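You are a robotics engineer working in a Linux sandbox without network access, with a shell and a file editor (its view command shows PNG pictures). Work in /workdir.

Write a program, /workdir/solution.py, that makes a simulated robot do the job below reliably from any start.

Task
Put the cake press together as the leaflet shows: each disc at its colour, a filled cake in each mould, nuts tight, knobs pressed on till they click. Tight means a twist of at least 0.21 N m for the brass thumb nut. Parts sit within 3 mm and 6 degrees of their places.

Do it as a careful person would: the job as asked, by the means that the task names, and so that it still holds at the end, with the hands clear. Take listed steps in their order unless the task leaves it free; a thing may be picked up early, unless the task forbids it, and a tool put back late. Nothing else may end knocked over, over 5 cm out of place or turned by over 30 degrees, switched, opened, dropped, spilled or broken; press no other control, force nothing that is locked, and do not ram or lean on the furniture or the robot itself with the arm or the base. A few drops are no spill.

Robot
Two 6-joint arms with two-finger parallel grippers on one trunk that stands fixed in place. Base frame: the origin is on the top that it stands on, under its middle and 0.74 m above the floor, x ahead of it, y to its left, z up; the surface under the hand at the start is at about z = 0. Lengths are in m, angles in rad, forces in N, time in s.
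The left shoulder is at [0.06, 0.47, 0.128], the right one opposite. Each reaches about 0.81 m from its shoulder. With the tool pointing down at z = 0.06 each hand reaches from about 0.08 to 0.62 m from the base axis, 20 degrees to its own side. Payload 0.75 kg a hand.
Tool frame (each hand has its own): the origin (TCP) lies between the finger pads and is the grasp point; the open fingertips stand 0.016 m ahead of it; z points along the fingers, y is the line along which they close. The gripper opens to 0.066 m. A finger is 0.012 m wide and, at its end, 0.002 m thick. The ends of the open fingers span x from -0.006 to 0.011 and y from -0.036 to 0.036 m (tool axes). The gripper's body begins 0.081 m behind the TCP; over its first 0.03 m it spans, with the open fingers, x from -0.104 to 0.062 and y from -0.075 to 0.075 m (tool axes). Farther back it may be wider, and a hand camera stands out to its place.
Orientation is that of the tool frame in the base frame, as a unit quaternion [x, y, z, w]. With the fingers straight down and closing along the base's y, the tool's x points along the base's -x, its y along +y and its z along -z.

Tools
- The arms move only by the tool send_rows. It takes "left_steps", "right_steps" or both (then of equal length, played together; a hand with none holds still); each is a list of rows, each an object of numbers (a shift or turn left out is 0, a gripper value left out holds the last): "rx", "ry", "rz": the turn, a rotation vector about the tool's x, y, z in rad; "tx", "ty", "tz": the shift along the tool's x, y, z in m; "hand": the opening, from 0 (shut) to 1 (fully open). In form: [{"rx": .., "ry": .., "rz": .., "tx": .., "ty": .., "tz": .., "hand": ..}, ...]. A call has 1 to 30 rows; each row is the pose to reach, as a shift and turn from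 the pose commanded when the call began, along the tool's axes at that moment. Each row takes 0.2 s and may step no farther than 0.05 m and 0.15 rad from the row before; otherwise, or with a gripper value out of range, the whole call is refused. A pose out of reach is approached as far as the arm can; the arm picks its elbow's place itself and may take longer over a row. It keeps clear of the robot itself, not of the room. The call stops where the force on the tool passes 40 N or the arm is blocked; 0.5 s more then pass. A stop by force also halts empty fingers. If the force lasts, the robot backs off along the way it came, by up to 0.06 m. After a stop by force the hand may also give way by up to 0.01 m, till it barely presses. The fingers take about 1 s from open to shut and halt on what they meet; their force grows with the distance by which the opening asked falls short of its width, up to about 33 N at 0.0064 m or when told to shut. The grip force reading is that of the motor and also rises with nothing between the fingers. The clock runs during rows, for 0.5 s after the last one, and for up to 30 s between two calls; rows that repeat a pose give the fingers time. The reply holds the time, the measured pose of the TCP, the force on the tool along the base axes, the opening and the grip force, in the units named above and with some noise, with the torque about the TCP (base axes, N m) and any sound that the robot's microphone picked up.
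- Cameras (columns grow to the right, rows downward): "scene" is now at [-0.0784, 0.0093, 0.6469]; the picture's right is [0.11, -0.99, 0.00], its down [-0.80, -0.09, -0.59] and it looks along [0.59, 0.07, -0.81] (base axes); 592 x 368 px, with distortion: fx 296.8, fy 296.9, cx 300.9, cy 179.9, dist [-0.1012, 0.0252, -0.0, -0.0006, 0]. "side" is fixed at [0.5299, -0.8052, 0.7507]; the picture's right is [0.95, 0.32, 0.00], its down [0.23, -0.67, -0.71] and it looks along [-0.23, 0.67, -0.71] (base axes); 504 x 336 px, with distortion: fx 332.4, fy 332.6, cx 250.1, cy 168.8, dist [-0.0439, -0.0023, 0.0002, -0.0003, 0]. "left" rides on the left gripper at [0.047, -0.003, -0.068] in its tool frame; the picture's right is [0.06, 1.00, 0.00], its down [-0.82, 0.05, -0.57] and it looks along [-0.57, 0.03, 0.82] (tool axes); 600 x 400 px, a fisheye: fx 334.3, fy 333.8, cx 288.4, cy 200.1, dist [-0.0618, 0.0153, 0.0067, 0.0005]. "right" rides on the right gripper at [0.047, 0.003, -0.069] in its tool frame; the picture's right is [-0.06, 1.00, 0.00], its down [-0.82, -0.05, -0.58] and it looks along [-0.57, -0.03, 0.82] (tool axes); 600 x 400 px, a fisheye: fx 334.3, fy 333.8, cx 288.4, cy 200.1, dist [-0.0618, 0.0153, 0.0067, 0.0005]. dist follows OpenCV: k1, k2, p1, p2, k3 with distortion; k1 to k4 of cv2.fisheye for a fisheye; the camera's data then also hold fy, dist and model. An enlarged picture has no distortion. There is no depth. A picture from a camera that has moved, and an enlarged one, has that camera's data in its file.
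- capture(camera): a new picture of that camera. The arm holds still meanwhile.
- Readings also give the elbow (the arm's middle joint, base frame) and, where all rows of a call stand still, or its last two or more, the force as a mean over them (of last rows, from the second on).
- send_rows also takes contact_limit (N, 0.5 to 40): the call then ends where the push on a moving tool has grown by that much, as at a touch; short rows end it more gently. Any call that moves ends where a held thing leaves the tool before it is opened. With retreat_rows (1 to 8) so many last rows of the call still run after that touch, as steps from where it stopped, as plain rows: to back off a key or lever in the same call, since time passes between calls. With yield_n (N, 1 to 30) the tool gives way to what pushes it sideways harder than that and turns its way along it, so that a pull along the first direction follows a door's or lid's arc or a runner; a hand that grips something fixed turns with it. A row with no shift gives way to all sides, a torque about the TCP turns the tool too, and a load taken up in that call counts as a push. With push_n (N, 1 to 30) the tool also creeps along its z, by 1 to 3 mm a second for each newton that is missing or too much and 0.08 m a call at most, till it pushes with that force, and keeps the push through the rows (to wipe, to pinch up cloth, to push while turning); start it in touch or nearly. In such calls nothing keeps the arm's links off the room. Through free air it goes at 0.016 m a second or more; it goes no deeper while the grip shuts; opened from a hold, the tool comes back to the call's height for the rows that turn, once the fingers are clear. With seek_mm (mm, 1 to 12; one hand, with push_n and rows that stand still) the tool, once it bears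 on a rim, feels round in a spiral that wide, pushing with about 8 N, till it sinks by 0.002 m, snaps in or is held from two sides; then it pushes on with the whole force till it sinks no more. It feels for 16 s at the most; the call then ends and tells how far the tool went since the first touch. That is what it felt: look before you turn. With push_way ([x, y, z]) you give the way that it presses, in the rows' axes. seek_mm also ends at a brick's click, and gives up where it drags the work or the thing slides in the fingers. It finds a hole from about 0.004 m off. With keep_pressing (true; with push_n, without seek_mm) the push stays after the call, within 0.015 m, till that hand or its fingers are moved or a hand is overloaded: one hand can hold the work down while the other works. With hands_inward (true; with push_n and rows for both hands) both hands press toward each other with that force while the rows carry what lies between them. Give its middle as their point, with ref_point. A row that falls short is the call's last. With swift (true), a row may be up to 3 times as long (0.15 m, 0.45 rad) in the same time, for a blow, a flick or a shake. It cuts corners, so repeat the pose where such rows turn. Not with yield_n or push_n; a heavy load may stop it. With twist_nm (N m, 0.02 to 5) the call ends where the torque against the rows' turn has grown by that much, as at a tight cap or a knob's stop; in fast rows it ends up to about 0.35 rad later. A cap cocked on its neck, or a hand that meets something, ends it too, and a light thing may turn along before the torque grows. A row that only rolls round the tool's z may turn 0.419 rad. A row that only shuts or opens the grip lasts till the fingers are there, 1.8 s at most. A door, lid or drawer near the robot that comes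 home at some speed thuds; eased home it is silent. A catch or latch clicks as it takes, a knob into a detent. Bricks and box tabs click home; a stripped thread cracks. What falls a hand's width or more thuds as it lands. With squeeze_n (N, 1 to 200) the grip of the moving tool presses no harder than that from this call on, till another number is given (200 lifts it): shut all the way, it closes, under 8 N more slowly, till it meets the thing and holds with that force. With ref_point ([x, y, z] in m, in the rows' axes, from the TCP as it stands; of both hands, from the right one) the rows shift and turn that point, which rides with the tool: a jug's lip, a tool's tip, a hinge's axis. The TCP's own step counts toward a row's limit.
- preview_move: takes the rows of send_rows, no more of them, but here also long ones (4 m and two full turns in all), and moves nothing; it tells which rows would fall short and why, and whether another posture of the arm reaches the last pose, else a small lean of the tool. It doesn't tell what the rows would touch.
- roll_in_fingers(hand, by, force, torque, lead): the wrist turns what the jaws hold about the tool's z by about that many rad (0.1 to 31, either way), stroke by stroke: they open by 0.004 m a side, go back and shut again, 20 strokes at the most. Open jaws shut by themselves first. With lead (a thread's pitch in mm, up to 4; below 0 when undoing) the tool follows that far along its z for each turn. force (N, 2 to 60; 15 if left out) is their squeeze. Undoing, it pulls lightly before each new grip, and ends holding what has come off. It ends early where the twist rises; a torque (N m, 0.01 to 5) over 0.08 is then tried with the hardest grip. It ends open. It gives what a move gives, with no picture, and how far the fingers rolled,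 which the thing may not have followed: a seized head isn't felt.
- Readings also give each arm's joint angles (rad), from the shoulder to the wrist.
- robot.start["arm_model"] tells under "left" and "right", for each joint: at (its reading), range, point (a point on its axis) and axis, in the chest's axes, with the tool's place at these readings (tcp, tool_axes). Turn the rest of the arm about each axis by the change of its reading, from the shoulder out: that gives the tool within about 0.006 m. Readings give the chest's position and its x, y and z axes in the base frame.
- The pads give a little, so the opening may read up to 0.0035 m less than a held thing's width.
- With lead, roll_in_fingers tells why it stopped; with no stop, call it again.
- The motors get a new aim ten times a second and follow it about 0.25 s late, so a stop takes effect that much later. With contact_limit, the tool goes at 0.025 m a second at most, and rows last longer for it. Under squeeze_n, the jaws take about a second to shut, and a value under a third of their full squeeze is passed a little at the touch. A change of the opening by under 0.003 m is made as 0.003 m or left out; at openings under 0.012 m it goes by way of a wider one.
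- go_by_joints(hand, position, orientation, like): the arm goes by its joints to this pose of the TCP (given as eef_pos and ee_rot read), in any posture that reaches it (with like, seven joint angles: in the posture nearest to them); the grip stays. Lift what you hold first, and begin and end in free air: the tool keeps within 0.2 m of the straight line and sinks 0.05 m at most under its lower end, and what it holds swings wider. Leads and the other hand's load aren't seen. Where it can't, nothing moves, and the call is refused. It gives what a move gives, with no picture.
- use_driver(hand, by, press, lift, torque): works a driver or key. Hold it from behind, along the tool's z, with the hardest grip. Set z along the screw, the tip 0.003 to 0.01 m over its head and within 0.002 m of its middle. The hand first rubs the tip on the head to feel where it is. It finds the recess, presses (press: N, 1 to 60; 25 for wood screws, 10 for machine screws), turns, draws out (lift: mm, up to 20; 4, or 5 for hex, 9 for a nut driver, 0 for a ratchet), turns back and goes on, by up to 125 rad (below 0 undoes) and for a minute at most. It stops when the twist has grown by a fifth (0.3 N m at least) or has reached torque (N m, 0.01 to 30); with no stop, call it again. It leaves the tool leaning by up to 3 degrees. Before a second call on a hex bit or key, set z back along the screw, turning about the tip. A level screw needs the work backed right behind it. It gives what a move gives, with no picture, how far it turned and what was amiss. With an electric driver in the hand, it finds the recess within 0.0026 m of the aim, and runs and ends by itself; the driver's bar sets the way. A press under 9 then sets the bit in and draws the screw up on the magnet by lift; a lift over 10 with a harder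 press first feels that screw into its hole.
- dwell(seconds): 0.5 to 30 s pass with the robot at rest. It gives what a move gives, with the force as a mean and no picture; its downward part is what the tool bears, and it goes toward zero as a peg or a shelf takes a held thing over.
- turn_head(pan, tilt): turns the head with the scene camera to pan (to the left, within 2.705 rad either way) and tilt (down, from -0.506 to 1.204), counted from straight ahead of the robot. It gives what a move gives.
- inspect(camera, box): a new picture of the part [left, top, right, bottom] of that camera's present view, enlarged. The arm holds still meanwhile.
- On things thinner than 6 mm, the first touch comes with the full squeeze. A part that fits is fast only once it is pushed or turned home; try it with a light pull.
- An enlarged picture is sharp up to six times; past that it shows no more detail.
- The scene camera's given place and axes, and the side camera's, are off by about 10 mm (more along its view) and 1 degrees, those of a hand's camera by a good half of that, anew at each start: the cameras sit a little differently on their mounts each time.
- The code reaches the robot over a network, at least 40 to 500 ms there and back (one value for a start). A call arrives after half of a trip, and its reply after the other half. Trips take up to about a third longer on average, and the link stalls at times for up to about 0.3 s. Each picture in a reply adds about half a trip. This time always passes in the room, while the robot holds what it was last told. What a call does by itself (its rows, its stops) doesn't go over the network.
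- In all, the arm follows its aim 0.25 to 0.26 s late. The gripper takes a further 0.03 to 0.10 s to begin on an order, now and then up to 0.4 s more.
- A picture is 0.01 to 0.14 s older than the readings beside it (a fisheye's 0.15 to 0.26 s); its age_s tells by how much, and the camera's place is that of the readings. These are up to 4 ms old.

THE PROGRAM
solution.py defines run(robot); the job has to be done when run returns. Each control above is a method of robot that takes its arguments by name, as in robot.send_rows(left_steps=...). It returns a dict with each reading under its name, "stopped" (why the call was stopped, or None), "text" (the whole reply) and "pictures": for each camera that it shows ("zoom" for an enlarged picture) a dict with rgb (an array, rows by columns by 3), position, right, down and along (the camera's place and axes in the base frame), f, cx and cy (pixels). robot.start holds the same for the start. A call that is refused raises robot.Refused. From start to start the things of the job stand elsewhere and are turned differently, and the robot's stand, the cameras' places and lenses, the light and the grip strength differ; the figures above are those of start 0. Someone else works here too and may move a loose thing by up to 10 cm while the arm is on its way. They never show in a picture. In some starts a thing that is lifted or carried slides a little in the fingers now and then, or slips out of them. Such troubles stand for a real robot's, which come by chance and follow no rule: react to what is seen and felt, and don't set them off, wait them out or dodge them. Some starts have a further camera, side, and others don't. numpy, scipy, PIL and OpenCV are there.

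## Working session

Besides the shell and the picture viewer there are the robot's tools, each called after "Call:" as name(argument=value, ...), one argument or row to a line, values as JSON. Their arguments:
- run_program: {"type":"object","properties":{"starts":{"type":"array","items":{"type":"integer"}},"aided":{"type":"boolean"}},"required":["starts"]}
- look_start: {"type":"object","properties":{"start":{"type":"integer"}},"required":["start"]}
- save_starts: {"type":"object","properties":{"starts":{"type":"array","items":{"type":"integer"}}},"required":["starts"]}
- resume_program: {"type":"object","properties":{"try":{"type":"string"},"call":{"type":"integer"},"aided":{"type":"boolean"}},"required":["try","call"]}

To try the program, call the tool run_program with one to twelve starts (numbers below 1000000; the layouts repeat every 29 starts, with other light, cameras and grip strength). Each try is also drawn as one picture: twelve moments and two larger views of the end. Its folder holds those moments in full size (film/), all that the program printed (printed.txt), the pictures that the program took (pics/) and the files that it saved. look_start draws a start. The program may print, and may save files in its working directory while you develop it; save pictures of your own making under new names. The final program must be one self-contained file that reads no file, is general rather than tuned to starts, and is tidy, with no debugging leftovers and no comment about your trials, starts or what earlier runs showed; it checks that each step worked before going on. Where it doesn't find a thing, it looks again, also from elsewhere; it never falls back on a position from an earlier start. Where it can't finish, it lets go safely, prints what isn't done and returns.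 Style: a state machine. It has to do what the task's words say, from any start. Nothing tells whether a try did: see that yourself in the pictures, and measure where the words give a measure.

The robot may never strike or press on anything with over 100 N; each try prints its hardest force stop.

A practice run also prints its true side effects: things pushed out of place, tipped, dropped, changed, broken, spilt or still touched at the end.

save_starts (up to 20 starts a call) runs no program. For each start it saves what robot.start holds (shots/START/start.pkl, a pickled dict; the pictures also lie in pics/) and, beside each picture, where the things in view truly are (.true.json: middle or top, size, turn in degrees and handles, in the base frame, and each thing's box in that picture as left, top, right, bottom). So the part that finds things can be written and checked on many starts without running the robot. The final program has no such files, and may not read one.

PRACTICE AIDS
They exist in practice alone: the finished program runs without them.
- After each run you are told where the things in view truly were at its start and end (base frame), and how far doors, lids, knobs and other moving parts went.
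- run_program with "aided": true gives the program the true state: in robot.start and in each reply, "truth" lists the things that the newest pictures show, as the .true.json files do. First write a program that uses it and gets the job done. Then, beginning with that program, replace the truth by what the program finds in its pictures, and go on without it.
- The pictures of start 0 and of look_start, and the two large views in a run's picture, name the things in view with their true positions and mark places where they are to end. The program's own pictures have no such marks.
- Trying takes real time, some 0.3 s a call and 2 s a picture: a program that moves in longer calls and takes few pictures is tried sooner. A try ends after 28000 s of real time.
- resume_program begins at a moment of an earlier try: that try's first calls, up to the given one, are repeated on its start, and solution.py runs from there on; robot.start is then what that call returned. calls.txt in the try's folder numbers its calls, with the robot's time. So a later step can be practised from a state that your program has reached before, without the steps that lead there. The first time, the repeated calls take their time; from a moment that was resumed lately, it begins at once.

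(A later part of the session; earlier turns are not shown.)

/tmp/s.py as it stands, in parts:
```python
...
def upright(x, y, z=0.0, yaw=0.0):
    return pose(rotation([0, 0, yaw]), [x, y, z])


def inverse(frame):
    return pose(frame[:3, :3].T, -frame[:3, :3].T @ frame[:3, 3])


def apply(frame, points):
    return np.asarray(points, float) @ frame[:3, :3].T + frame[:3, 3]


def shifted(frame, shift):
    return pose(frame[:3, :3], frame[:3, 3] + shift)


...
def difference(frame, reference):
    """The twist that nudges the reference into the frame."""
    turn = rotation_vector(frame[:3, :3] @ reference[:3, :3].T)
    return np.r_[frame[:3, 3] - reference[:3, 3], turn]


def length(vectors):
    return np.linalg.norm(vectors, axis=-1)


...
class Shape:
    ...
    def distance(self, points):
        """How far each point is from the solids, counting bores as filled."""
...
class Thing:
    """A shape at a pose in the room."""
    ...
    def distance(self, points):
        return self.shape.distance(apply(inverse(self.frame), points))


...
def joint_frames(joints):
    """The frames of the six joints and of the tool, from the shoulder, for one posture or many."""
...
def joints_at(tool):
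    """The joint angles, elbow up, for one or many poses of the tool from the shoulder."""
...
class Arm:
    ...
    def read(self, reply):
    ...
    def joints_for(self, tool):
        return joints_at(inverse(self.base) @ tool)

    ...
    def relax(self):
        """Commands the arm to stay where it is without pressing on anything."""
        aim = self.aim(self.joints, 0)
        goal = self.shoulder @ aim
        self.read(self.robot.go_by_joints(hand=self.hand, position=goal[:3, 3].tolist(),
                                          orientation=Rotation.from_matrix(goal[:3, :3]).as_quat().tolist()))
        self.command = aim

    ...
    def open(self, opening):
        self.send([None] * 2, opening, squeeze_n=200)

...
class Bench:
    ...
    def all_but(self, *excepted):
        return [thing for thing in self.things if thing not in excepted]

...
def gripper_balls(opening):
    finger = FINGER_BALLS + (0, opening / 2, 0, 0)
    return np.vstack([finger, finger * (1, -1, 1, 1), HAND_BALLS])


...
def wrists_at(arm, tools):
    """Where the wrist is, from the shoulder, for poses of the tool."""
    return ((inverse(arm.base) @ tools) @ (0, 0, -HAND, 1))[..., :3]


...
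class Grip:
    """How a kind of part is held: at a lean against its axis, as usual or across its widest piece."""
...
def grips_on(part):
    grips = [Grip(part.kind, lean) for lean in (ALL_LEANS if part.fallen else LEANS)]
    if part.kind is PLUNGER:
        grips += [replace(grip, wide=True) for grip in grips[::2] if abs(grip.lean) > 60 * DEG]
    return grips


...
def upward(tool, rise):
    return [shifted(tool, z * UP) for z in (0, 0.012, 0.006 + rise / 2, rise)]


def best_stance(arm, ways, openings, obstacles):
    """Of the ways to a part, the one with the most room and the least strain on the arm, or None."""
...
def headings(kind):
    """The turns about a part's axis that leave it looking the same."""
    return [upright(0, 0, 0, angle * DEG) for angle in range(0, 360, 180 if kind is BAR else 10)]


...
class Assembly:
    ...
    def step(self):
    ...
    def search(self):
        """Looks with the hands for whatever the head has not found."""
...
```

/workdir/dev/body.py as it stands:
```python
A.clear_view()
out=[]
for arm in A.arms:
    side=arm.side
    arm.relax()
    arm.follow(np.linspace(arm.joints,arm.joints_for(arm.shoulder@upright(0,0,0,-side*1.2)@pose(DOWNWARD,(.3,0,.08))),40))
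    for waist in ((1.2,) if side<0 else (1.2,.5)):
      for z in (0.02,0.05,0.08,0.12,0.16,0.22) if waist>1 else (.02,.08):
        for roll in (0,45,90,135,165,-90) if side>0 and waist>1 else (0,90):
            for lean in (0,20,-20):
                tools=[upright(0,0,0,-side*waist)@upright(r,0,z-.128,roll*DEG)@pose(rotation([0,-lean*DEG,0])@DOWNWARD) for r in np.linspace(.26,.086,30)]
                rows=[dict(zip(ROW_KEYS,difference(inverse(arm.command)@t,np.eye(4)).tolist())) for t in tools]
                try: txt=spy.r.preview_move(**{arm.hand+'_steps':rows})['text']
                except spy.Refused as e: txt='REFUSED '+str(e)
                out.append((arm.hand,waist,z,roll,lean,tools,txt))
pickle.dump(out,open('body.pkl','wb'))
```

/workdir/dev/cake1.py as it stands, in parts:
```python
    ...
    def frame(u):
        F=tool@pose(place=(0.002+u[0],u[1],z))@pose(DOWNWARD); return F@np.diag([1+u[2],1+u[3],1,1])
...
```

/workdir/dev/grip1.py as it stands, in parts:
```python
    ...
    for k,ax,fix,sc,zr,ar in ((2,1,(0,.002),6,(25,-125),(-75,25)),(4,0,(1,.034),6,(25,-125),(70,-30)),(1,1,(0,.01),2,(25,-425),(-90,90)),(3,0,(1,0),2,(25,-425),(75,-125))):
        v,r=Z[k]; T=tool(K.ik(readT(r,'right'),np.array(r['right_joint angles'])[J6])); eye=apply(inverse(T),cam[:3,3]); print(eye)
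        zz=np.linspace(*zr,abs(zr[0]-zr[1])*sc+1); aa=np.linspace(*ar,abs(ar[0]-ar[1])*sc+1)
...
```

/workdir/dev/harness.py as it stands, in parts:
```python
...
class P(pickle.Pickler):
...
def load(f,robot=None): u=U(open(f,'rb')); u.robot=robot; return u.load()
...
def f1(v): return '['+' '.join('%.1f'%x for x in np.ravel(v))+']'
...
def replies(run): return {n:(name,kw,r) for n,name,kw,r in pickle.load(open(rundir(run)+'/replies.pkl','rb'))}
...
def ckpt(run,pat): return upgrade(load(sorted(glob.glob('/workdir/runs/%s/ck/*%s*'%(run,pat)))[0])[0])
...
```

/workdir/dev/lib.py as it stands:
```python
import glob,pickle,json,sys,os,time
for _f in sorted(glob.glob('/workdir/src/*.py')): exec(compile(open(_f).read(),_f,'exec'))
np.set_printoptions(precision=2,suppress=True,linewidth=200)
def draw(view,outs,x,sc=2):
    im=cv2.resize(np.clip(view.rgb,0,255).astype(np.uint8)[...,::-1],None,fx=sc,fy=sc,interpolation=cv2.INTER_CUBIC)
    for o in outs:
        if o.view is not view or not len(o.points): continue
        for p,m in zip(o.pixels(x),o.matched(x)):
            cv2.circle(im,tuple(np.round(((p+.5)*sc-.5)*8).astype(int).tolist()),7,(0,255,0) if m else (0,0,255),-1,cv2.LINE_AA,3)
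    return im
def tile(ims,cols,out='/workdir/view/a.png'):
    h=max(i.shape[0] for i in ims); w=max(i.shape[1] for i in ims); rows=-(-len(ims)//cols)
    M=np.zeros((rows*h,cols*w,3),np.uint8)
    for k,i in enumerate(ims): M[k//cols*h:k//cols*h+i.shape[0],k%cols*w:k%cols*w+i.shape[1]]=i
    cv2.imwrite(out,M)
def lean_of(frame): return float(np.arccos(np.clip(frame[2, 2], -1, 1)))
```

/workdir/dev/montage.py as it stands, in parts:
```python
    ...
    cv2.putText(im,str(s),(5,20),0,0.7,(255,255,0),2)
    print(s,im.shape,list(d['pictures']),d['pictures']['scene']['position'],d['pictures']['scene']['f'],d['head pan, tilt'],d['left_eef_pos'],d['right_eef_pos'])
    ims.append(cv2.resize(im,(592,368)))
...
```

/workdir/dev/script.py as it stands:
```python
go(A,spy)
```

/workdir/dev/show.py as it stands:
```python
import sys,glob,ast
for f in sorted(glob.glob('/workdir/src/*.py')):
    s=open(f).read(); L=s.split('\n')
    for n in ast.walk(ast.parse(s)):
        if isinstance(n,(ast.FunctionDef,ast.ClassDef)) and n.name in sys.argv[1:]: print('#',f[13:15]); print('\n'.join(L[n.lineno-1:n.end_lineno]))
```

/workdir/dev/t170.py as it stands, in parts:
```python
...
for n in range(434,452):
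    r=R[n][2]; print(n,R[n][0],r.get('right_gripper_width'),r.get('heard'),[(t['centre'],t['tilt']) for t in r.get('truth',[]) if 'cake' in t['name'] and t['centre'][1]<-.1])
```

View /workdir/view/a.png

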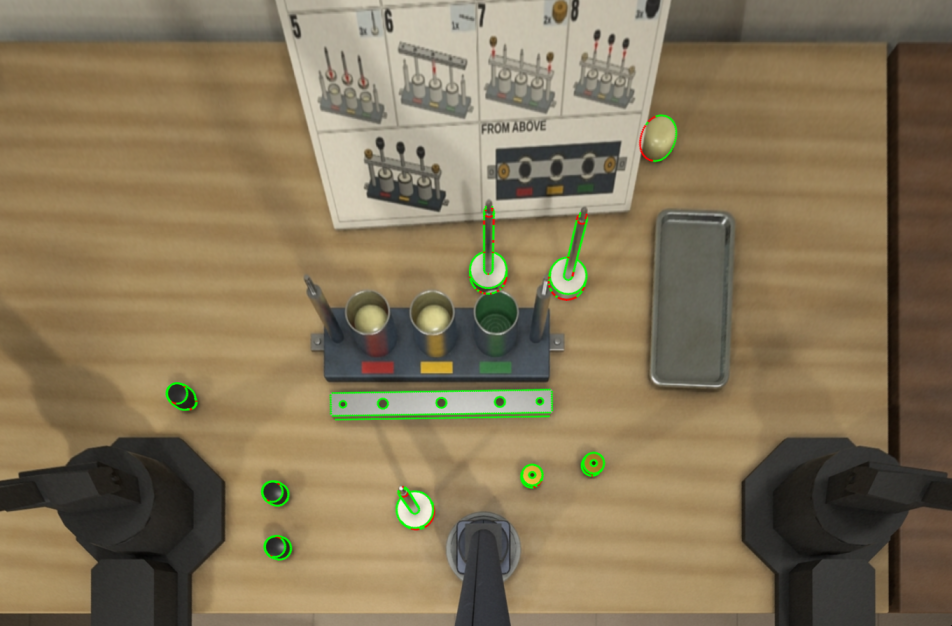

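```bash
cd /workdir/dev; cat > t173.py <<'E'
from harness import *
A=ckpt('066_start173','0747_CHOOSE'); b=A.bench; arm=A.arms[1]
c=[p for p in b.loose if p.kind is NUT][0]; print(f1(c.place*1e3),arm.hand,f1(arm.geometry.zeros*1e3))
R=replies('066_start173')
for n in (753,756,758,781,784,809,812): print(n,R[n][2]['right_eef_pos'],R[n][2]['right_joint angles'])
for ck in ('0747','0777','0805'):
    B=ckpt('066_start173',ck+'_APPROACH'); s=B.transfer.pick
    for t in (s.tool,s.gate):
        j=arm.joints_for(t); w=wrists_at(arm,t)
        balls=gripper_balls(s.opening); P=apply(inverse(arm.base)@t,balls[:,:3]); rr=length(P[:,:2])-balls[:,3]
        k=np.argsort(rr)[:1]
        print(ck,'joints',j.round(2),'wrist',f1(w*1e3),'x',t[:3,0].round(2),'z',t[:3,2].round(2),'closest ball',f1(balls[k]*1e3),'r %.0f'%(rr[k][0]*1e3),'z %.0f'%(P[k,2][0]*1e3))
print('grip lean, heading -> cost')
for g in grips_on(c):
    row=''
    for h in headings(NUT):
        ways=[upward(c.frame@h@g.tool,max(NUT.height-NUT.hold,0)+HOVER)]
        s=best_stance(arm,ways,g.width+np.array([.014,.007]),b.all_but(c)); row+=' %2.0f'%s.cost if s else '  .'
    print('%3.0f'%(g.lean/DEG),row)
E
python t173.py; ls ../runs/066_start173/film | head -20
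```

```text
[96.5 -346.0 -0.0] right [-11.8 -1.1 -3.8 46.4 -70.7 1.6]
753 [0.1184, -0.3555, 0.0924] [1.127, -0.194, 0.0, 2.398, -0.017, 1.546, 0.058]
756 [0.1181, -0.3559, 0.0903] [1.129, -0.178, 0.0, 2.398, -0.017, 1.543, 0.056]
758 [0.1181, -0.3557, 0.0901] [1.129, -0.178, 0.0, 2.398, -0.017, 1.541, 0.056]
781 [0.1156, -0.3558, 0.0953] [1.145, -0.347, 0.0, 2.457, -0.017, 1.468, 0.079]
784 [0.1159, -0.3559, 0.0949] [1.143, -0.346, 0.0, 2.457, -0.017, 1.466, 0.077]
809 [0.1146, -0.3583, 0.0972] [1.145, -0.365, 0.0, 2.463, -0.017, 1.477, 0.075]
812 [0.1148, -0.359, 0.0967] [1.143, -0.363, 0.0, 2.464, -0.017, 1.475, 0.073]
0747 joints [ 1.12 -0.02  2.48  0.04  1.2   0.05] wrist [105.2 217.8 67.4] x [-0.43 -0.75  0.5 ] z [-0.25 -0.43 -0.87] closest ball [55.7 -8.7 -71.3 9.0] r 120 z -16
0747 joints [ 1.12 -0.13  2.44  0.04  1.36  0.06] wrist [105.2 217.9 103.5] x [-0.43 -0.75  0.5 ] z [-0.25 -0.43 -0.87] closest ball [55.7 -8.7 -71.3 9.0] r 120 z 20
0777 joints [ 1.13 -0.17  2.58  0.03  1.08  0.07] wrist [88.7 190.0 83.0] x [-0.47 -0.81  0.34] z [-0.17 -0.3  -0.94] closest ball [55.7 -8.7 -71.3 9.0] r 104 z -19
0777 joints [ 1.13 -0.28  2.52  0.03  1.25  0.07] wrist [88.7 190.0 119.1] x [-0.47 -0.81  0.34] z [-0.17 -0.3  -0.94] closest ball [55.7 -8.7 -71.3 9.0] r 104 z 18
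0805 joints [ 1.13 -0.17  2.58  0.03  1.08  0.07] wrist [88.4 189.6 82.9] x [-0.47 -0.81  0.34] z [-0.17 -0.3  -0.94] closest ball [55.7 -8.7 -71.3 9.0] r 103 z -19
0805 joints [ 1.13 -0.28  2.52  0.03  1.25  0.07] wrist [88.4 189.6 119.0] x [-0.47 -0.81  0.34] z [-0.17 -0.3  -0.94] closest ball [55.7 -8.7 -71.3 9.0] r 103 z 18
grip lean, heading -> cost
-30   .  .  .  .  .  . 12  .  .  .  .  .  .  .  .  .  .  .  .  .  .  .  .  .  .  .  .  .  .  .  .  .  .  .  .  .
-20   .  .  .  .  .  .  .  .  .  .  .  .  .  .  .  .  .  .  .  .  .  .  .  .  .  .  .  .  .  .  .  .  .  .  .  .
-10   .  .  .  .  .  .  .  .  .  .  .  .  .  .  .  .  .  .  .  .  .  .  .  .  .  .  .  .  .  .  .  .  .  .  .  .
  0   .  .  .  .  .  .  .  .  .  .  .  .  .  .  .  .  .  .  .  .  .  .  .  .  .  .  .  .  .  .  .  .  .  .  .  .
 10   .  .  .  .  .  .  .  .  .  .  .  .  .  .  .  .  .  .  .  .  .  .  .  .  .  .  .  .  .  .  .  .  .  .  .  .
 20   .  .  .  .  .  .  .  .  .  .  .  .  .  .  .  .  .  .  .  .  .  .  .  .  .  .  .  .  .  .  .  .  .  .  .  .
 30   .  .  .  .  .  .  .  .  .  .  .  .  .  .  .  .  .  .  .  .  .  .  .  .  .  .  .  .  .  .  .  .  .  .  .  .
 40   .  .  .  .  .  .  .  .  .  .  .  .  .  .  .  .  .  .  .  .  .  .  .  .  .  .  .  . 16  .  .  .  .  .  .  .
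00_0s.png
01_65s.png
02_100s.png
03_160s.png
04_259s.png
05_364s.png
06_561s.png
07_735s.png
08_905s.png
09_1115s.png
10_1303s.png
11_1565s.png
```

View /workdir/start0/pics/000_side.png

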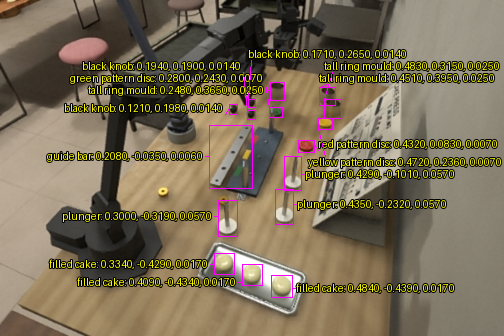

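```bash
cd /workdir/dev; ls body*; cat body2.py 2>/dev/null || cat body.py; cat wrapper.py
```

```text
body.py
body2.py
body3.py
body4.py
from harness import *
import re
o=pickle.load(open('/workdir/runs/040_start15/body.pkl','rb'))
rs=np.linspace(.26,.086,30); last=None; D=[]
for hand,waist,z,roll,lean,tools,txt in o:
    m=re.search(r'\(row (\d+): ([^;]*)',txt); k=int(m[1])-1 if m else None
    if (hand,waist,z)!=last: print('\n',hand[0],waist,z,end=': '); last=(hand,waist,z)
    if lean==0: print('|',roll,end=': ')
    if k is None: print('ok' if 'REF' not in txt else 'REF',end=' '); continue
    w=apply(tools[k],-HAND*UP); q=joints_at(tools[k])
    print('%.0f%s'%(rs[k]*1000,'' if 'body' in m[2] else '*'),end=' ')
    D.append((hand,z,roll,lean,k,tools,m[2]))
print(); print(set(d[-1] for d in D))
for hand,z,roll,lean,k,tools,why in D:
    if hand=='left' and roll in(0,165) and k: t=tools[k]; print(z,roll,lean,'r %.0f'%(rs[k]*1000),'wrist r %.0f'%(length(apply(t,-HAND*UP)[:2])*1000),joints_at(t)[[1,2,4]],why[-12:])
import sys; sys.path.insert(0,'/workdir/dev')
from harness import *
def run(robot):
    ck=open('/workdir/dev/resume.txt').read().split()
    A,spy=begin(robot,glob.glob(rundir(ck[0])+'/ck/%s*'%ck[1])[0] if ck and robot.start.get('clock',1)>0 else None)
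    exec(open('/workdir/dev/script.py').read(),dict(globals(),A=A,spy=spy))
```

```bash
cd /workdir/dev; cat > script.py <<'E'
A.step()
arm=A.arms[1]; arm.relax(); out=[]
q0=joints_at(arm.command)
for bearing,r in ((74,.129),(74,.118),(74,.14),(74,.155),(74,.175),(30,.129),(30,.15),(110,.129),(110,.15),(0,.135),(52,.135)):
    for lean in range(-50,51,10):
        for head in range(0,360,20):
            g=Grip(NUT,lean*DEG); f=upright(r*np.cos(bearing*DEG),r*np.sin(bearing*DEG),-0.128,(bearing+head-14)*DEG)
            tools=np.array([shifted(f@g.tool,z*UP) for z in (.2,.16,.13,.1,.08,.06,.04,.02,0)])
            q=joints_at(tools); w=tools@(0,0,-HAND,1)
            if not(((q>JOINT_LOW)&(q<JOINT_HIGH)).all(1)&(length(w[:,:2])>.06))[3:].all(): continue
            far=shifted(tools[0],.12*np.array([np.cos(bearing*DEG),np.sin(bearing*DEG),0]))
            way=[joint_frames(x)[6] for x in np.linspace(q0,joints_at(far),5)[1:]]
            rows=[dict(zip(ROW_KEYS,difference(inverse(arm.command)@t,np.eye(4)).tolist()),hand=.55) for t in way+list(tools)]
            try: txt=spy.r.preview_move(right_steps=rows)['text']
            except spy.Refused as e: txt='REF '+str(e)
            out.append((bearing,r,lean,head,tools,txt))
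    pickle.dump(out,open('body.pkl','wb'))
print(len(out))
E
```

```text
(no output)
```

Call:
run_program(
  starts=[173],
  aided=true,
)

```text
start 173: the program ran to its end; ended at 103 s after 1826 calls; force stops 0; side effects: none; picture: runs/067_start173/film.png
truly, at the start (base frame, m): red pattern disc middle [0.385, 0.166, 0.007], turned -112.0 degrees; tall ring mould middle [0.343, 0.411, 0.025], turned -59.0 degrees; filled cake middle [0.244, -0.43, 0.017], turned -101.0 degrees; plunger middle [0.398, 0.015, 0.057], turned 34.0 degrees; yellow pattern disc middle [0.478, 0.215, 0.007], turned -89.0 degrees; tall ring mould middle [0.38, 0.302, 0.025], turned -85.0 degrees; filled cake middle [0.318, -0.444, 0.017], turned -31.0 degrees; plunger middle [0.604, -0.352, 0.057], turned 80.0 degrees; green pattern disc middle [0.179, 0.091, 0.007], turned -85.0 degrees; tall ring mould middle [0.587, 0.336, 0.025], turned 165.0 degrees; filled cake middle [0.392, -0.458, 0.017], turned 39.0 degrees; plunger middle [0.4, -0.259, 0.057], turned 153.0 degrees; guide bar middle [0.109, 0.053, 0.006], turned 93.0 degrees; black knob middle [0.286, 0.189, 0.014], turned -59.0 degrees; black knob middle [0.297, 0.249, 0.014], turned -97.0 degrees; black knob middle [0.06, 0.336, 0.014], turned -74.0 degrees
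truly, at the end (base frame, m): red pattern disc middle [0.385, 0.166, 0.007], turned -112.0 degrees; tall ring mould middle [0.343, 0.411, 0.025], turned -59.0 degrees; filled cake middle [0.244, -0.43, 0.017], turned -101.0 degrees; plunger middle [0.398, 0.015, 0.057], turned 34.0 degrees; yellow pattern disc middle [0.478, 0.215, 0.007], turned -89.0 degrees; tall ring mould middle [0.38, 0.302, 0.025], turned -85.0 degrees; filled cake middle [0.318, -0.444, 0.017], turned -31.0 degrees; plunger middle [0.604, -0.352, 0.057], turned 80.0 degrees; green pattern disc middle [0.179, 0.091, 0.007], turned -85.0 degrees; tall ring mould middle [0.587, 0.336, 0.025], turned 165.0 degrees; filled cake middle [0.392, -0.458, 0.017], turned 39.0 degrees; plunger middle [0.4, -0.259, 0.057], turned 153.0 degrees; guide bar middle [0.109, 0.053, 0.006], turned 93.0 degrees; black knob middle [0.286, 0.189, 0.014], turned -59.0 degrees; black knob middle [0.297, 0.249, 0.014], turned -97.0 degrees; black knob middle [0.06, 0.336, 0.014], turned -74.0 degrees
1822
```

```bash
cd /workdir/dev; cp ../runs/067_start173/body.pkl body067.pkl; cat > body5.py <<'E'
from harness import *
import re
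o=pickle.load(open('body067.pkl','rb'))
print(o[0][-1][:500]); print(o[50][-1][:500])
print(Counter(re.sub(r'[\d.]+','N',(re.search(r'\(row \d+: ([^;]*)',x[-1]) or [0,x[-1][:50]])[1]) for x in o))
T={}
for b,r,lean,head,tools,txt in o:
    m=re.search(r'\(row (\d+): ([^;]*)',txt); k=int(m[1])-5 if m else None
    T.setdefault((b,r),{})[lean,head]='R' if 'REF' in txt else '#' if k is None else '-' if k<0 else str(k) if 'body' in m[2] else '*'
for key in T:
    print(key)
    for lean in range(-50,51,10): print('  %3d '%lean+''.join(T[key].get((lean,h),'.') for h in range(0,360,20)))
E
python body5.py | head -70
```

```text
right hand would fall short: row 4 (row 4: joint 5 at its end (1 is at the shoulder); short by 0.01 m and 0.035 rad; another posture of the arm reaches the last pose)
right hand would fall short: row 10, 11, 12, 13 (row 10: the arm would meet the robot's body; short by 0.024 m and 0.0 rad; no clear posture reaches the last pose from here)
Counter({"the arm would meet the robot's body": 1245, 'joint N at its end (N is at the shoulder)': 316, 'every row is in reach': 260, 'joint N, N at its end (N is at the shoulder)': 1})
(74, 0.129)
  -50 --5455---...255555
  -40 ##5555---...354555
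  -30 ##5555---...444555
  -20 ##5555----.5544555
  -10 8#5555----.5544555
    0 675555----.5555555
   10 665444----.6544455
   20 5.5444---..7544455
   30 ...444---..#544444
   40 ...344---...444432
   50 ...244--....444431
(74, 0.118)
  -50 5-4455--....134455
  -40 554455---...244455
  -30 554455---...444455
  -20 555455---..5544455
  -10 555455----.5444455
    0 555555----.5555555
   10 554444----.5444445
   20 ..4444---..5444444
   30 ...444---...444433
   40 ...244--....444432
   50 ...134--.....4432.
(74, 0.14)
  -50 --##55---...35558#
  -40 ####55---...35556#
  -30 ###755---..455556#
  -20 ###655----45555558
  -10 ##8555----.6555556
    0 8#6555----.6655556
   10 776555----.8655556
   20 675555---..#655555
   30 ..5555---..#755554
   40 ...355---...#55543
   50 ...355--....#55532
(74, 0.155)
  -50 ---##5---...3558##
  -40 #####6---...5667##
  -30 ####86---..56667##
  -20 ####76----4666678#
  -10 ###876----.766677#
    0 ###766----.#777778
   10 887666----.#877667
   20 776666---..##76666
   30 ..6566---..##76666
   40 ...555---...##6564
   50 ...355--....##6553
(74, 0.175)
  -50 ---###---...567###
  -40 ######---..4668###
  -30 ######----46678###
  -20 ######----6777####
  -10 ######----.#######
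    0 ######----.#######
   10 ####8#----.#######
   20 88877#---..####777
   30 777778---..####777
   40 ..6668---...###666
   50 ...667---...###664
(30, 0.129)
  -50 --5555521...245555
  -40 ##5555532...355555
  -30 ##5555543...455555
  -20 ##5555555-.5555555
  -10 885555555-.5555555
    0 675555555-.5555555
```

```bash
cd /workdir/dev; cat > body6.py <<'E'
from harness import *
import re
o=pickle.load(open(sys.argv[1],'rb'))
P=[];Y=[];K=[]
for b,r,lean,head,tools,txt in o:
    m=re.search(r'\(row (\d+): ([^;]*)',txt); k=int(m[1])-5 if m else None
    if m and (k<1 or 'body' not in m[2]): continue
    if k is None: P+=list(tools[4:]); Y+=[0]*5; K+=[(b,r,lean,head,i) for i in range(4,9)]
    else: P+=[tools[k-1],tools[k]]; Y+=[0,1]; K+=[(b,r,lean,head,k-1),(b,r,lean,head,k)]
P=np.array(P);Y=np.array(Y,bool); K=np.array(K); print(len(P),Y.sum())
res=[]
for op in (0,.02,.036,.066):
    B=gripper_balls(op); C=B[:,:3]@P[:,:3,:3].transpose(0,2,1)+P[:,None,:3,3]; z=C[...,2]+.128
    for name,rad in (('cyl',length(C[...,:2])),('oct',np.max([C[...,0]*np.cos(a)+C[...,1]*np.sin(a) for a in np.arange(8)*np.pi/4],0))):
        for R in np.arange(.09,.125,.002):
            for H in np.arange(.06,.1,.004):
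                a,b=rad-R,z-H; d=(np.hypot(np.maximum(a,0),np.maximum(b,0))+np.minimum(np.maximum(a,b),0)-B[:,3]).min(1)
                for mg in (0,.004,.008,.012):
                    res.append((((d<mg)!=Y).sum(),((d>=mg)&Y).sum(),op,name,round(R,3),round(H,3),mg))
res.sort()
for op in (0,.02,.036,.066): print([r for r in res if r[2]==op][:3])
_,_,op,name,R,H,mg=res[0]
B=gripper_balls(op); C=B[:,:3]@P[:,:3,:3].transpose(0,2,1)+P[:,None,:3,3]; z=C[...,2]+.128
rad=length(C[...,:2]) if name=='cyl' else np.max([C[...,0]*np.cos(a)+C[...,1]*np.sin(a) for a in np.arange(8)*np.pi/4],0)
a,b=rad-R,z-H; d=(np.hypot(np.maximum(a,0),np.maximum(b,0))+np.minimum(np.maximum(a,b),0)-B[:,3]).min(1)-mg
print('blocked but model free (mm)',np.percentile(d[Y&(d>0)]*1e3,[25,50,75,90,100]).round(1),'free but model blocked',np.percentile(-d[~Y&(d<0)]*1e3,[25,50,75,90,100]).round(1))
for i in np.argsort(-d*Y)[:12]: print(K[i],round(d[i]*1e3,1))
E
python body6.py body067.pkl
```

```text
3790 1245
[(np.int64(808), np.int64(464), 0, 'cyl', np.float64(0.122), np.float64(0.076), 0.008), (np.int64(817), np.int64(488), 0, 'cyl', np.float64(0.124), np.float64(0.08), 0.004), (np.int64(824), np.int64(510), 0, 'oct', np.float64(0.124), np.float64(0.084), 0)]
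[(np.int64(645), np.int64(393), 0.02, 'cyl', np.float64(0.122), np.float64(0.084), 0), (np.int64(656), np.int64(422), 0.02, 'cyl', np.float64(0.118), np.float64(0.08), 0.004), (np.int64(663), np.int64(418), 0.02, 'oct', np.float64(0.118), np.float64(0.084), 0)]
[(np.int64(510), np.int64(402), 0.036, 'cyl', np.float64(0.116), np.float64(0.084), 0), (np.int64(512), np.int64(421), 0.036, 'cyl', np.float64(0.112), np.float64(0.08), 0.004), (np.int64(536), np.int64(366), 0.036, 'cyl', np.float64(0.114), np.float64(0.08), 0.004)]
[(np.int64(446), np.int64(284), 0.066, 'cyl', np.float64(0.108), np.float64(0.08), 0.004), (np.int64(455), np.int64(271), 0.066, 'cyl', np.float64(0.112), np.float64(0.084), 0), (np.int64(461), np.int64(268), 0.066, 'cyl', np.float64(0.106), np.float64(0.076), 0.008)]
blocked but model free (mm) [ 1.6  2.6 18.1 35.4 77.8] free but model blocked [0.9 1.6 3.2 5.2 9.8]
[ 74.     0.13  50.   340.     1.  ] 77.8
[ 30.     0.13  50.   340.     1.  ] 77.8
[74.    0.12 50.   60.    1.  ] 77.7
[ 74.     0.12 -50.   240.     1.  ] 65.4
[ 30.     0.13 -50.   160.     1.  ] 65.4
[  0.     0.14 -50.   160.     1.  ] 65.4
[ 30.     0.13 -40.   160.     2.  ] 52.9
[ 74.     0.12 -40.   240.     2.  ] 52.6
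[ 30.     0.15  50.   340.     2.  ] 52.5
[ 74.     0.14  50.   340.     2.  ] 49.4
[  0.     0.14  40.   340.     2.  ] 48.8
[ 30.     0.13  40.   340.     2.  ] 48.4
```

```bash
cd /workdir/dev; cat > t173b.py <<'E'
from harness import *
R=replies('066_start173')
for ck,n in (('0747',753),('0777',781),('0805',809)):
    B=ckpt('066_start173',ck+'_APPROACH'); s=B.transfer.pick; arm=B.arms[1]
    print(ck,'opening',s.opening,'lean',B.transfer.grip.lean/DEG,R[n][2]['right_gripper_width'])
    balls=gripper_balls(s.opening); foot=Thing(ARM_FOOT,np.eye(4))
    def gap(t): d=foot.distance(apply(t,balls[:,:3]))-balls[:,3]; return '%.1f %s'%(d.min()*1e3,f1(balls[d.argmin(),:3]*1e3))
    for z in (0,.012,.025,.036,.05,.06,.07,.08):
        j=arm.joints_for(shifted(s.tool,z*UP)); a=arm.aim(j,0); r=joint_frames(j-arm.geometry.zeros)[6]
        print('  z %.0f true r %.1f'%(z*1e3,length(joint_frames(j)[6,:2,3])*1e3),'| zeros r %.1f z %.1f'%(length(r[:2,3])*1e3,r[2,3]*1e3+128),gap(r),'| aim r %.1f z %.1f'%(length(a[:2,3])*1e3,a[2,3]*1e3+128),gap(a))
    arm.read(R[n][2]); print('  stuck at',f1(arm.read_pose[:3,3]*1e3),gap(arm.read_pose))
E
python t173b.py; python show.py distance
```

```text
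0747 opening 0.043000000000000003 lean -29.999999999999996 0.0439
  z 0 true r 142.3 | zeros r 128.4 z 29.6 2.0 [8.3 -22.5 15.0] | aim r 130.1 z 31.5 3.7 [8.3 -22.5 15.0]
  z 12 true r 142.3 | zeros r 128.5 z 41.6 2.1 [8.3 -22.5 15.0] | aim r 130.1 z 43.5 3.7 [8.3 -22.5 15.0]
  z 25 true r 142.3 | zeros r 128.6 z 54.5 2.2 [8.3 -22.5 15.0] | aim r 130.0 z 56.4 3.7 [8.3 -22.5 15.0]
  z 36 true r 142.3 | zeros r 128.7 z 65.5 2.2 [8.3 -22.5 15.0] | aim r 130.0 z 67.4 3.6 [8.3 -22.5 15.0]
  z 50 true r 142.3 | zeros r 128.7 z 79.4 2.3 [8.3 -22.5 15.0] | aim r 130.0 z 81.4 3.5 [8.3 -22.5 15.0]
  z 60 true r 142.4 | zeros r 128.8 z 89.4 2.3 [8.3 -22.5 15.0] | aim r 129.9 z 91.4 3.5 [8.3 -22.5 15.0]
  z 70 true r 142.4 | zeros r 128.9 z 99.4 5.6 [8.3 22.5 15.0] | aim r 129.9 z 101.4 7.7 [8.3 22.5 15.0]
  z 80 true r 142.4 | zeros r 129.0 z 109.3 13.8 [3.3 22.5 15.0] | aim r 129.9 z 111.3 15.9 [3.3 22.5 15.0]
  stuck at [58.4 114.5 -35.6] 2.5 [8.3 -22.5 15.0]
0777 opening 0.043000000000000003 lean -20.0 0.0439
  z 0 true r 141.5 | zeros r 126.6 z 28.1 1.7 [8.3 -22.5 15.0] | aim r 128.4 z 29.7 3.5 [8.3 -22.5 15.0]
  z 12 true r 141.5 | zeros r 126.7 z 40.0 1.7 [8.3 -22.5 15.0] | aim r 128.4 z 41.7 3.5 [8.3 -22.5 15.0]
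  z 25 true r 141.5 | zeros r 126.8 z 53.0 1.8 [8.3 -22.5 15.0] | aim r 128.4 z 54.7 3.5 [8.3 -22.5 15.0]
  z 36 true r 141.5 | zeros r 126.9 z 63.9 1.9 [8.3 -22.5 15.0] | aim r 128.3 z 65.7 3.4 [8.3 -22.5 15.0]
  z 50 true r 141.5 | zeros r 127.0 z 77.9 2.0 [8.3 -22.5 15.0] | aim r 128.3 z 79.7 3.4 [8.3 -22.5 15.0]
  z 60 true r 141.5 | zeros r 127.0 z 87.9 2.0 [8.3 -22.5 15.0] | aim r 128.3 z 89.7 3.4 [8.3 -22.5 15.0]
  z 70 true r 141.6 | zeros r 127.1 z 97.8 3.1 [8.3 -22.5 15.0] | aim r 128.3 z 99.7 5.1 [8.3 -22.5 15.0]
  z 80 true r 141.6 | zeros r 127.2 z 107.8 10.6 [8.3 22.5 15.0] | aim r 128.3 z 109.7 12.6 [8.3 22.5 15.0]
  stuck at [55.6 114.2 -32.7] 1.8 [8.3 -22.5 15.0]
0805 opening 0.043000000000000003 lean -20.0 0.0439
  z 0 true r 141.0 | zeros r 126.1 z 28.0 1.2 [8.3 -22.5 15.0] | aim r 127.9 z 29.7 3.0 [8.3 -22.5 15.0]
  z 12 true r 141.0 | zeros r 126.2 z 40.0 1.2 [8.3 -22.5 15.0] | aim r 127.9 z 41.7 3.0 [8.3 -22.5 15.0]
  z 25 true r 141.0 | zeros r 126.3 z 52.9 1.3 [8.3 -22.5 15.0] | aim r 127.9 z 54.6 3.0 [8.3 -22.5 15.0]
  z 36 true r 141.0 | zeros r 126.4 z 63.9 1.4 [8.3 -22.5 15.0] | aim r 127.9 z 65.6 2.9 [8.3 -22.5 15.0]
  z 50 true r 141.0 | zeros r 126.5 z 77.9 1.5 [8.3 -22.5 15.0] | aim r 127.8 z 79.6 2.9 [8.3 -22.5 15.0]
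  z 60 true r 141.1 | zeros r 126.5 z 87.8 1.5 [8.3 -22.5 15.0] | aim r 127.8 z 89.6 2.9 [8.3 -22.5 15.0]
  z 70 true r 141.1 | zeros r 126.6 z 97.8 2.7 [8.3 -22.5 15.0] | aim r 127.8 z 99.6 4.8 [8.3 22.5 15.0]
  z 80 true r 141.1 | zeros r 126.7 z 107.8 10.4 [8.3 22.5 15.0] | aim r 127.8 z 109.6 12.4 [8.3 22.5 15.0]
  stuck at [54.6 111.7 -30.8] 0.7 [8.3 22.5 15.0]
# 20
    def distance(self, points):
        """How far each point is from the solids, counting bores as filled."""
        nearest = np.full(points.shape[:-1], np.inf)
        for x, y, radius, low, high, _ in self.cylinders:
            across = np.hypot(points[..., 0] - x, points[..., 1] - y) - radius
            along = np.maximum(low - points[..., 2], points[..., 2] - high)
            outside = np.hypot(np.maximum(across, 0), np.maximum(along, 0))
            nearest = np.minimum(nearest, outside + np.minimum(np.maximum(across, along), 0))
        for box in self.boxes:
            excess = np.maximum(box[0] - points, points - box[1])
            outside = length(np.maximum(excess, 0))
            nearest = np.minimum(nearest, outside + np.minimum(excess.max(-1), 0))
        return nearest
# 25
    def distance(self, points):
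        return self.shape.distance(apply(inverse(self.frame), points))
```

```bash
cd /workdir/dev; cat > script.py <<'E'
import re
A.step()
out=[]
for arm in A.arms:
  arm.relax()
  for op in (.036,.043,.066):
    arm.open(op); q0=joints_at(arm.command)
    for bearing in (0,22,45,67,74,90,112):
        line=''
        for lean,head in ((-40,0),(-30,0),(-20,0),(-10,0),(0,0),(-30,20),(-30,-20)):
            b=-arm.side*bearing*DEG; g=Grip(NUT,lean*DEG)
            tools=np.array([upright(r*np.cos(b),r*np.sin(b),-0.128+.008,b+head*DEG)@g.tool for r in np.arange(.155,.1045,-.002)])
            way=[joint_frames(x)[6] for x in np.linspace(q0,joints_at(shifted(tools[0],.1*np.array([np.cos(b),np.sin(b),.5]))),4)[1:]]
            rows=[dict(zip(ROW_KEYS,difference(inverse(arm.command)@t,np.eye(4)).tolist())) for t in way+list(tools)]
            txt=spy.r.preview_move(**{arm.hand+'_steps':rows})['text']
            m=re.search(r'\(row (\d+): ([^;]*)',txt); k=int(m[1])-4 if m else None
            if k is None or k<1: line+='    -   '; continue
            B=gripper_balls(op); d=Thing(ARM_FOOT,np.eye(4)).distance(apply(tools[k-1],B[:,:3]))-B[:,3]
            line+=' %3.0f/%+.0f%s'%(155-2*(k-1),d.min()*1e3,' ' if 'body' in m[2] else '*')
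        print(arm.hand[0],op,'%3d'%bearing,line)
E
```

```text
(no output)
```

Call:
run_program(
  starts=[173],
  aided=true,
)

```text
start 173: the program ran to its end; ended at 30 s after 305 calls; force stops 0; side effects: none; picture: runs/068_start173/film.png
truly, at the start (base frame, m): red pattern disc middle [0.385, 0.166, 0.007], turned -112.0 degrees; tall ring mould middle [0.343, 0.411, 0.025], turned -59.0 degrees; filled cake middle [0.244, -0.43, 0.017], turned -101.0 degrees; plunger middle [0.398, 0.015, 0.057], turned 34.0 degrees; yellow pattern disc middle [0.478, 0.215, 0.007], turned -89.0 degrees; tall ring mould middle [0.38, 0.302, 0.025], turned -85.0 degrees; filled cake middle [0.318, -0.444, 0.017], turned -31.0 degrees; plunger middle [0.604, -0.352, 0.057], turned 80.0 degrees; green pattern disc middle [0.179, 0.091, 0.007], turned -85.0 degrees; tall ring mould middle [0.587, 0.336, 0.025], turned 165.0 degrees; filled cake middle [0.392, -0.458, 0.017], turned 39.0 degrees; plunger middle [0.4, -0.259, 0.057], turned 153.0 degrees; guide bar middle [0.109, 0.053, 0.006], turned 93.0 degrees; black knob middle [0.286, 0.189, 0.014], turned -59.0 degrees; black knob middle [0.297, 0.249, 0.014], turned -97.0 degrees; black knob middle [0.06, 0.336, 0.014], turned -74.0 degrees
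truly, at the end (base frame, m): red pattern disc middle [0.385, 0.166, 0.007], turned -112.0 degrees; tall ring mould middle [0.343, 0.411, 0.025], turned -59.0 degrees; filled cake middle [0.244, -0.43, 0.017], turned -101.0 degrees; plunger middle [0.398, 0.015, 0.057], turned 34.0 degrees; yellow pattern disc middle [0.478, 0.215, 0.007], turned -89.0 degrees; tall ring mould middle [0.38, 0.302, 0.025], turned -85.0 degrees; filled cake middle [0.318, -0.444, 0.017], turned -31.0 degrees; plunger middle [0.604, -0.352, 0.057], turned 80.0 degrees; green pattern disc middle [0.179, 0.091, 0.007], turned -85.0 degrees; tall ring mould middle [0.587, 0.336, 0.025], turned 165.0 degrees; filled cake middle [0.392, -0.458, 0.017], turned 39.0 degrees; plunger middle [0.4, -0.259, 0.057], turned 153.0 degrees; guide bar middle [0.109, 0.053, 0.006], turned 93.0 degrees; black knob middle [0.286, 0.189, 0.014], turned -59.0 degrees; black knob middle [0.297, 0.249, 0.014], turned -97.0 degrees; black knob middle [0.06, 0.336, 0.014], turned -74.0 degrees
l 0.036 112  113/-6  115/-5  117/-3  125/-1  137/-0  121/-6  123/-4 
l 0.043   0  113/-6  115/-4  117/-2  127/+1  137/+1  123/-4  121/-6 
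l 0.043  22  117/-2  119/-0  121/+2  129/+3  141/+4  121/-6  127/-0 
l 0.043  45  117/-2  119/-0  121/+2  127/+1  139/+3  127/-0  121/-6 
l 0.043  67  111/-8  113/-6  115/-4  125/-1  135/-1  123/-4  113/-14 
l 0.043  74  107/-12  109/-10  111/-8  121/-4  133/-3  119/-8  117/-10 
l 0.043  90  111/-8  113/-6  115/-4  125/-1  137/+1  109/-18  123/-4 
l 0.043 112  113/-6  115/-4  117/-2  123/-2  135/-1  121/-6  123/-4 
l 0.066   0  113/-3  113/-3  117/+1  125/+3  137/+4  127/-2  125/-4 
l 0.066  22  113/-3  115/-1  117/+1  125/+3  137/+4  119/-9  129/+0 
l 0.066  45  113/-3  115/-1  117/+1  125/+3  135/+2  127/-2  119/-9 
l 0.066  67  109/-7  113/-3  115/-1  123/+1  135/+2  127/-2  117/-11 
l 0.066  74  107/-8  109/-7  111/-5  121/-1  131/-2  123/-6  121/-8 
l 0.066  90  109/-7  111/-5  113/-3  121/-1  133/+0  113/-15  125/-4 
l 0.066 112  107/-8  111/-5  113/-3  117/-4  129/-4  121/-8  123/-6 
r 0.036   0  113/-6  115/-5  117/-3  127/+1  137/-0  121/-6  123/-4 
r 0.036  22  117/-2  119/-1  121/+1  129/+3  141/+4  127/+0  121/-6 
r 0.036  45  117/-2  119/-1  121/+1  129/+3  141/+4  123/-4  127/+0 
r 0.036  67  113/-6  113/-7  117/-3  125/-1  137/-0  113/-13  123/-4 
r 0.036  74  107/-12  111/-9  113/-7  123/-3  133/-4  117/-9  119/-8 
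r 0.036  90  113/-6  115/-5  117/-3  125/-1  137/-0  123/-4  113/-13 
r 0.036 112  113/-6  117/-3  119/-1  125/-1  137/-0  125/-2  123/-4 
r 0.043   0  113/-6  115/-4  117/-2  127/+1  137/+1  121/-6  123/-4 
r 0.043  22  117/-2  119/-0  121/+2  129/+3  141/+4  127/-0  121/-6 
r 0.043  45  117/-2  119/-0  121/+2  129/+3  139/+3  123/-4  127/-0 
r 0.043  67  113/-6  113/-6  117/-2  125/-1  137/+1  113/-14  123/-4 
r 0.043  74  107/-12  111/-8  113/-6  123/-2  133/-3  117/-10  119/-8 
r 0.043  90  113/-6  115/-4  117/-2  125/-1  137/+1  123/-4  111/-16 
r 0.043 112  113/-6  115/-4  119/-0  125/-1  135/-1  125/-2  123/-4 
r 0.066   0  113/-3  113/-3  117/+1  125/+3  137/+4  125/-4  127/-2 
r 0.066  22  113/-3  115/-1  117/+1  125/+3  137/+4  129/+0  119/-9 
r 0.066  45  113/-3  115/-1  117/+1  125/+3  135/+2  119/-9  127/-2 
r 0.066  67  111/-5  113/-3  115/-1  123/+1  135/+2  117/-11  127/-2 
r 0.066  74  107/-8  111/-5  113/-3  121/-1  133/+0  121/-8  125/-4 
r 0.066  90  111/-5  113/-3  115/-1  123/+1  135/+2  125/-4  115/-13 
r 0.066 112  109/-7  109/-7  113/-3  119/-3  129/-4  125/-4  121/-8
```

```bash
cd /workdir/dev; cat > script.py <<'E'
import re
A.step()
arm=A.arms[1]; arm.relax(); arm.open(.04); q0=joints_at(arm.command)
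for lean in (-40,-30,-15):
    for bearing in (0,30,45,63,74,90,112):
        line=''
        for z in (0,.012,.025,.035,.045,.055,.065,.075,.085):
            b=bearing*DEG; g=Grip(NUT,lean*DEG)
            tools=np.array([upright(r*np.cos(b),r*np.sin(b),-0.128+z,b)@g.tool for r in np.arange(.15,.0995,-.002)])
            way=[joint_frames(x)[6] for x in np.linspace(q0,joints_at(shifted(tools[0],.1*np.array([np.cos(b),np.sin(b),.5]))),4)[1:]]
            rows=[dict(zip(ROW_KEYS,difference(inverse(arm.command)@t,np.eye(4)).tolist())) for t in way+list(tools)]
            txt=spy.r.preview_move(**{arm.hand+'_steps':rows})['text']
            m=re.search(r'\(row (\d+): ([^;]*)',txt); k=int(m[1])-4 if m else None
            if k is None or k<1: line+='    -   '; continue
            B=gripper_balls(.04); d=Thing(ARM_FOOT,np.eye(4)).distance(apply(tools[k-1],B[:,:3]))-B[:,3]
            line+=' %3.0f/%+.0f%s'%(150-2*(k-1),d.min()*1e3,' ' if 'body' in m[2] else '*')
        print(lean,'%3d'%bearing,line)
E
```

```text
(no output)
```

Call:
run_program(
  starts=[173],
  aided=true,
)

```text
start 173: the program ran to its end; ended at 17 s after 194 calls; force stops 0; side effects: none; picture: runs/069_start173/film.png
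truly, at the start (base frame, m): red pattern disc middle [0.385, 0.166, 0.007], turned -112.0 degrees; tall ring mould middle [0.343, 0.411, 0.025], turned -59.0 degrees; filled cake middle [0.244, -0.43, 0.017], turned -101.0 degrees; plunger middle [0.398, 0.015, 0.057], turned 34.0 degrees; yellow pattern disc middle [0.478, 0.215, 0.007], turned -89.0 degrees; tall ring mould middle [0.38, 0.302, 0.025], turned -85.0 degrees; filled cake middle [0.318, -0.444, 0.017], turned -31.0 degrees; plunger middle [0.604, -0.352, 0.057], turned 80.0 degrees; green pattern disc middle [0.179, 0.091, 0.007], turned -85.0 degrees; tall ring mould middle [0.587, 0.336, 0.025], turned 165.0 degrees; filled cake middle [0.392, -0.458, 0.017], turned 39.0 degrees; plunger middle [0.4, -0.259, 0.057], turned 153.0 degrees; guide bar middle [0.109, 0.053, 0.006], turned 93.0 degrees; black knob middle [0.286, 0.189, 0.014], turned -59.0 degrees; black knob middle [0.297, 0.249, 0.014], turned -97.0 degrees; black knob middle [0.06, 0.336, 0.014], turned -74.0 degrees
truly, at the end (base frame, m): red pattern disc middle [0.385, 0.166, 0.007], turned -112.0 degrees; tall ring mould middle [0.343, 0.411, 0.025], turned -59.0 degrees; filled cake middle [0.244, -0.43, 0.017], turned -101.0 degrees; plunger middle [0.398, 0.015, 0.057], turned 34.0 degrees; yellow pattern disc middle [0.478, 0.215, 0.007], turned -89.0 degrees; tall ring mould middle [0.38, 0.302, 0.025], turned -85.0 degrees; filled cake middle [0.318, -0.444, 0.017], turned -31.0 degrees; plunger middle [0.604, -0.352, 0.057], turned 80.0 degrees; green pattern disc middle [0.179, 0.091, 0.007], turned -85.0 degrees; tall ring mould middle [0.587, 0.336, 0.025], turned 165.0 degrees; filled cake middle [0.392, -0.458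, 0.017], turned 39.0 degrees; plunger middle [0.4, -0.259, 0.057], turned 153.0 degrees; guide bar middle [0.109, 0.053, 0.006], turned 93.0 degrees; black knob middle [0.286, 0.189, 0.014], turned -59.0 degrees; black knob middle [0.297, 0.249, 0.014], turned -97.0 degrees; black knob middle [0.06, 0.336, 0.014], turned -74.0 degrees
-40   0  108/-11  116/-3  120/+1  120/+1  120/+1  120/+1  120/+1  116/+1     -   
-40  30  112/-7  118/-1  124/+5  124/+5  124/+5  124/+5  124/+5  116/+1     -   
-40  45  112/-7  120/+1  124/+5  124/+5  124/+5  124/+5  124/+5  118/+2     -   
-40  63  108/-11  116/-3  122/+3  122/+3  120/+1  122/+3  122/+3  114/-1     -   
-40  74  104/-15  110/-9  116/-3  116/-3  116/-3  116/-3  116/-3  112/-1     -   
-40  90  108/-11  114/-5  120/+1  120/+1  120/+1  120/+1  120/+1  118/+2     -   
-40 112  108/-11  116/-3  120/+1  120/+1  120/+1  120/+1  120/+1  120/+2     -   
-30   0  112/-7  116/-3  120/+0  120/+0  120/+0  120/+0  120/+0  116/+1     -   
-30  30  116/-3  120/+0  124/+4  124/+4  124/+4  124/+4  124/+4  118/+1     -   
-30  45  116/-3  122/+2  124/+4  124/+4  124/+4  124/+4  124/+4  118/+1     -   
-30  63  112/-7  118/-1  122/+2  122/+2  122/+2  122/+2  122/+2  114/-1     -   
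-30  74  108/-11  112/-7  116/-3  116/-3  116/-3  116/-3  116/-3  114/-1     -   
-30  90  112/-7  116/-3  120/+0  120/+0  120/+0  120/+0  120/+0  120/+1     -   
-30 112  114/-5  118/-1  122/+2  122/+2  122/+2  122/+2  122/+2  122/+3     -   
-15   0  120/-0  120/+0  120/+0  120/+0  120/+0  120/+0  120/+0  120/+0     -   
-15  30  122/+2  122/+2  124/+4  124/+4  124/+4  124/+4  124/+4  122/+2     -   
-15  45  124/+4  122/+2  126/+6  124/+4  124/+4  124/+4  124/+4  122/+2     -   
-15  63  122/+2  120/+0  122/+2  122/+2  122/+2  122/+2  122/+2  118/-2     -   
-15  74  118/-2  114/-6  116/-4  116/-4  116/-4  116/-4  116/-4  114/-2     -   
-15  90  120/-0  120/+0  120/+0  120/+0  120/+0  120/+0  120/+0  120/+0     -   
-15 112  120/-0  120/+0  122/+2  122/+2  122/+2  122/+2  122/+2  122/+2     -
```

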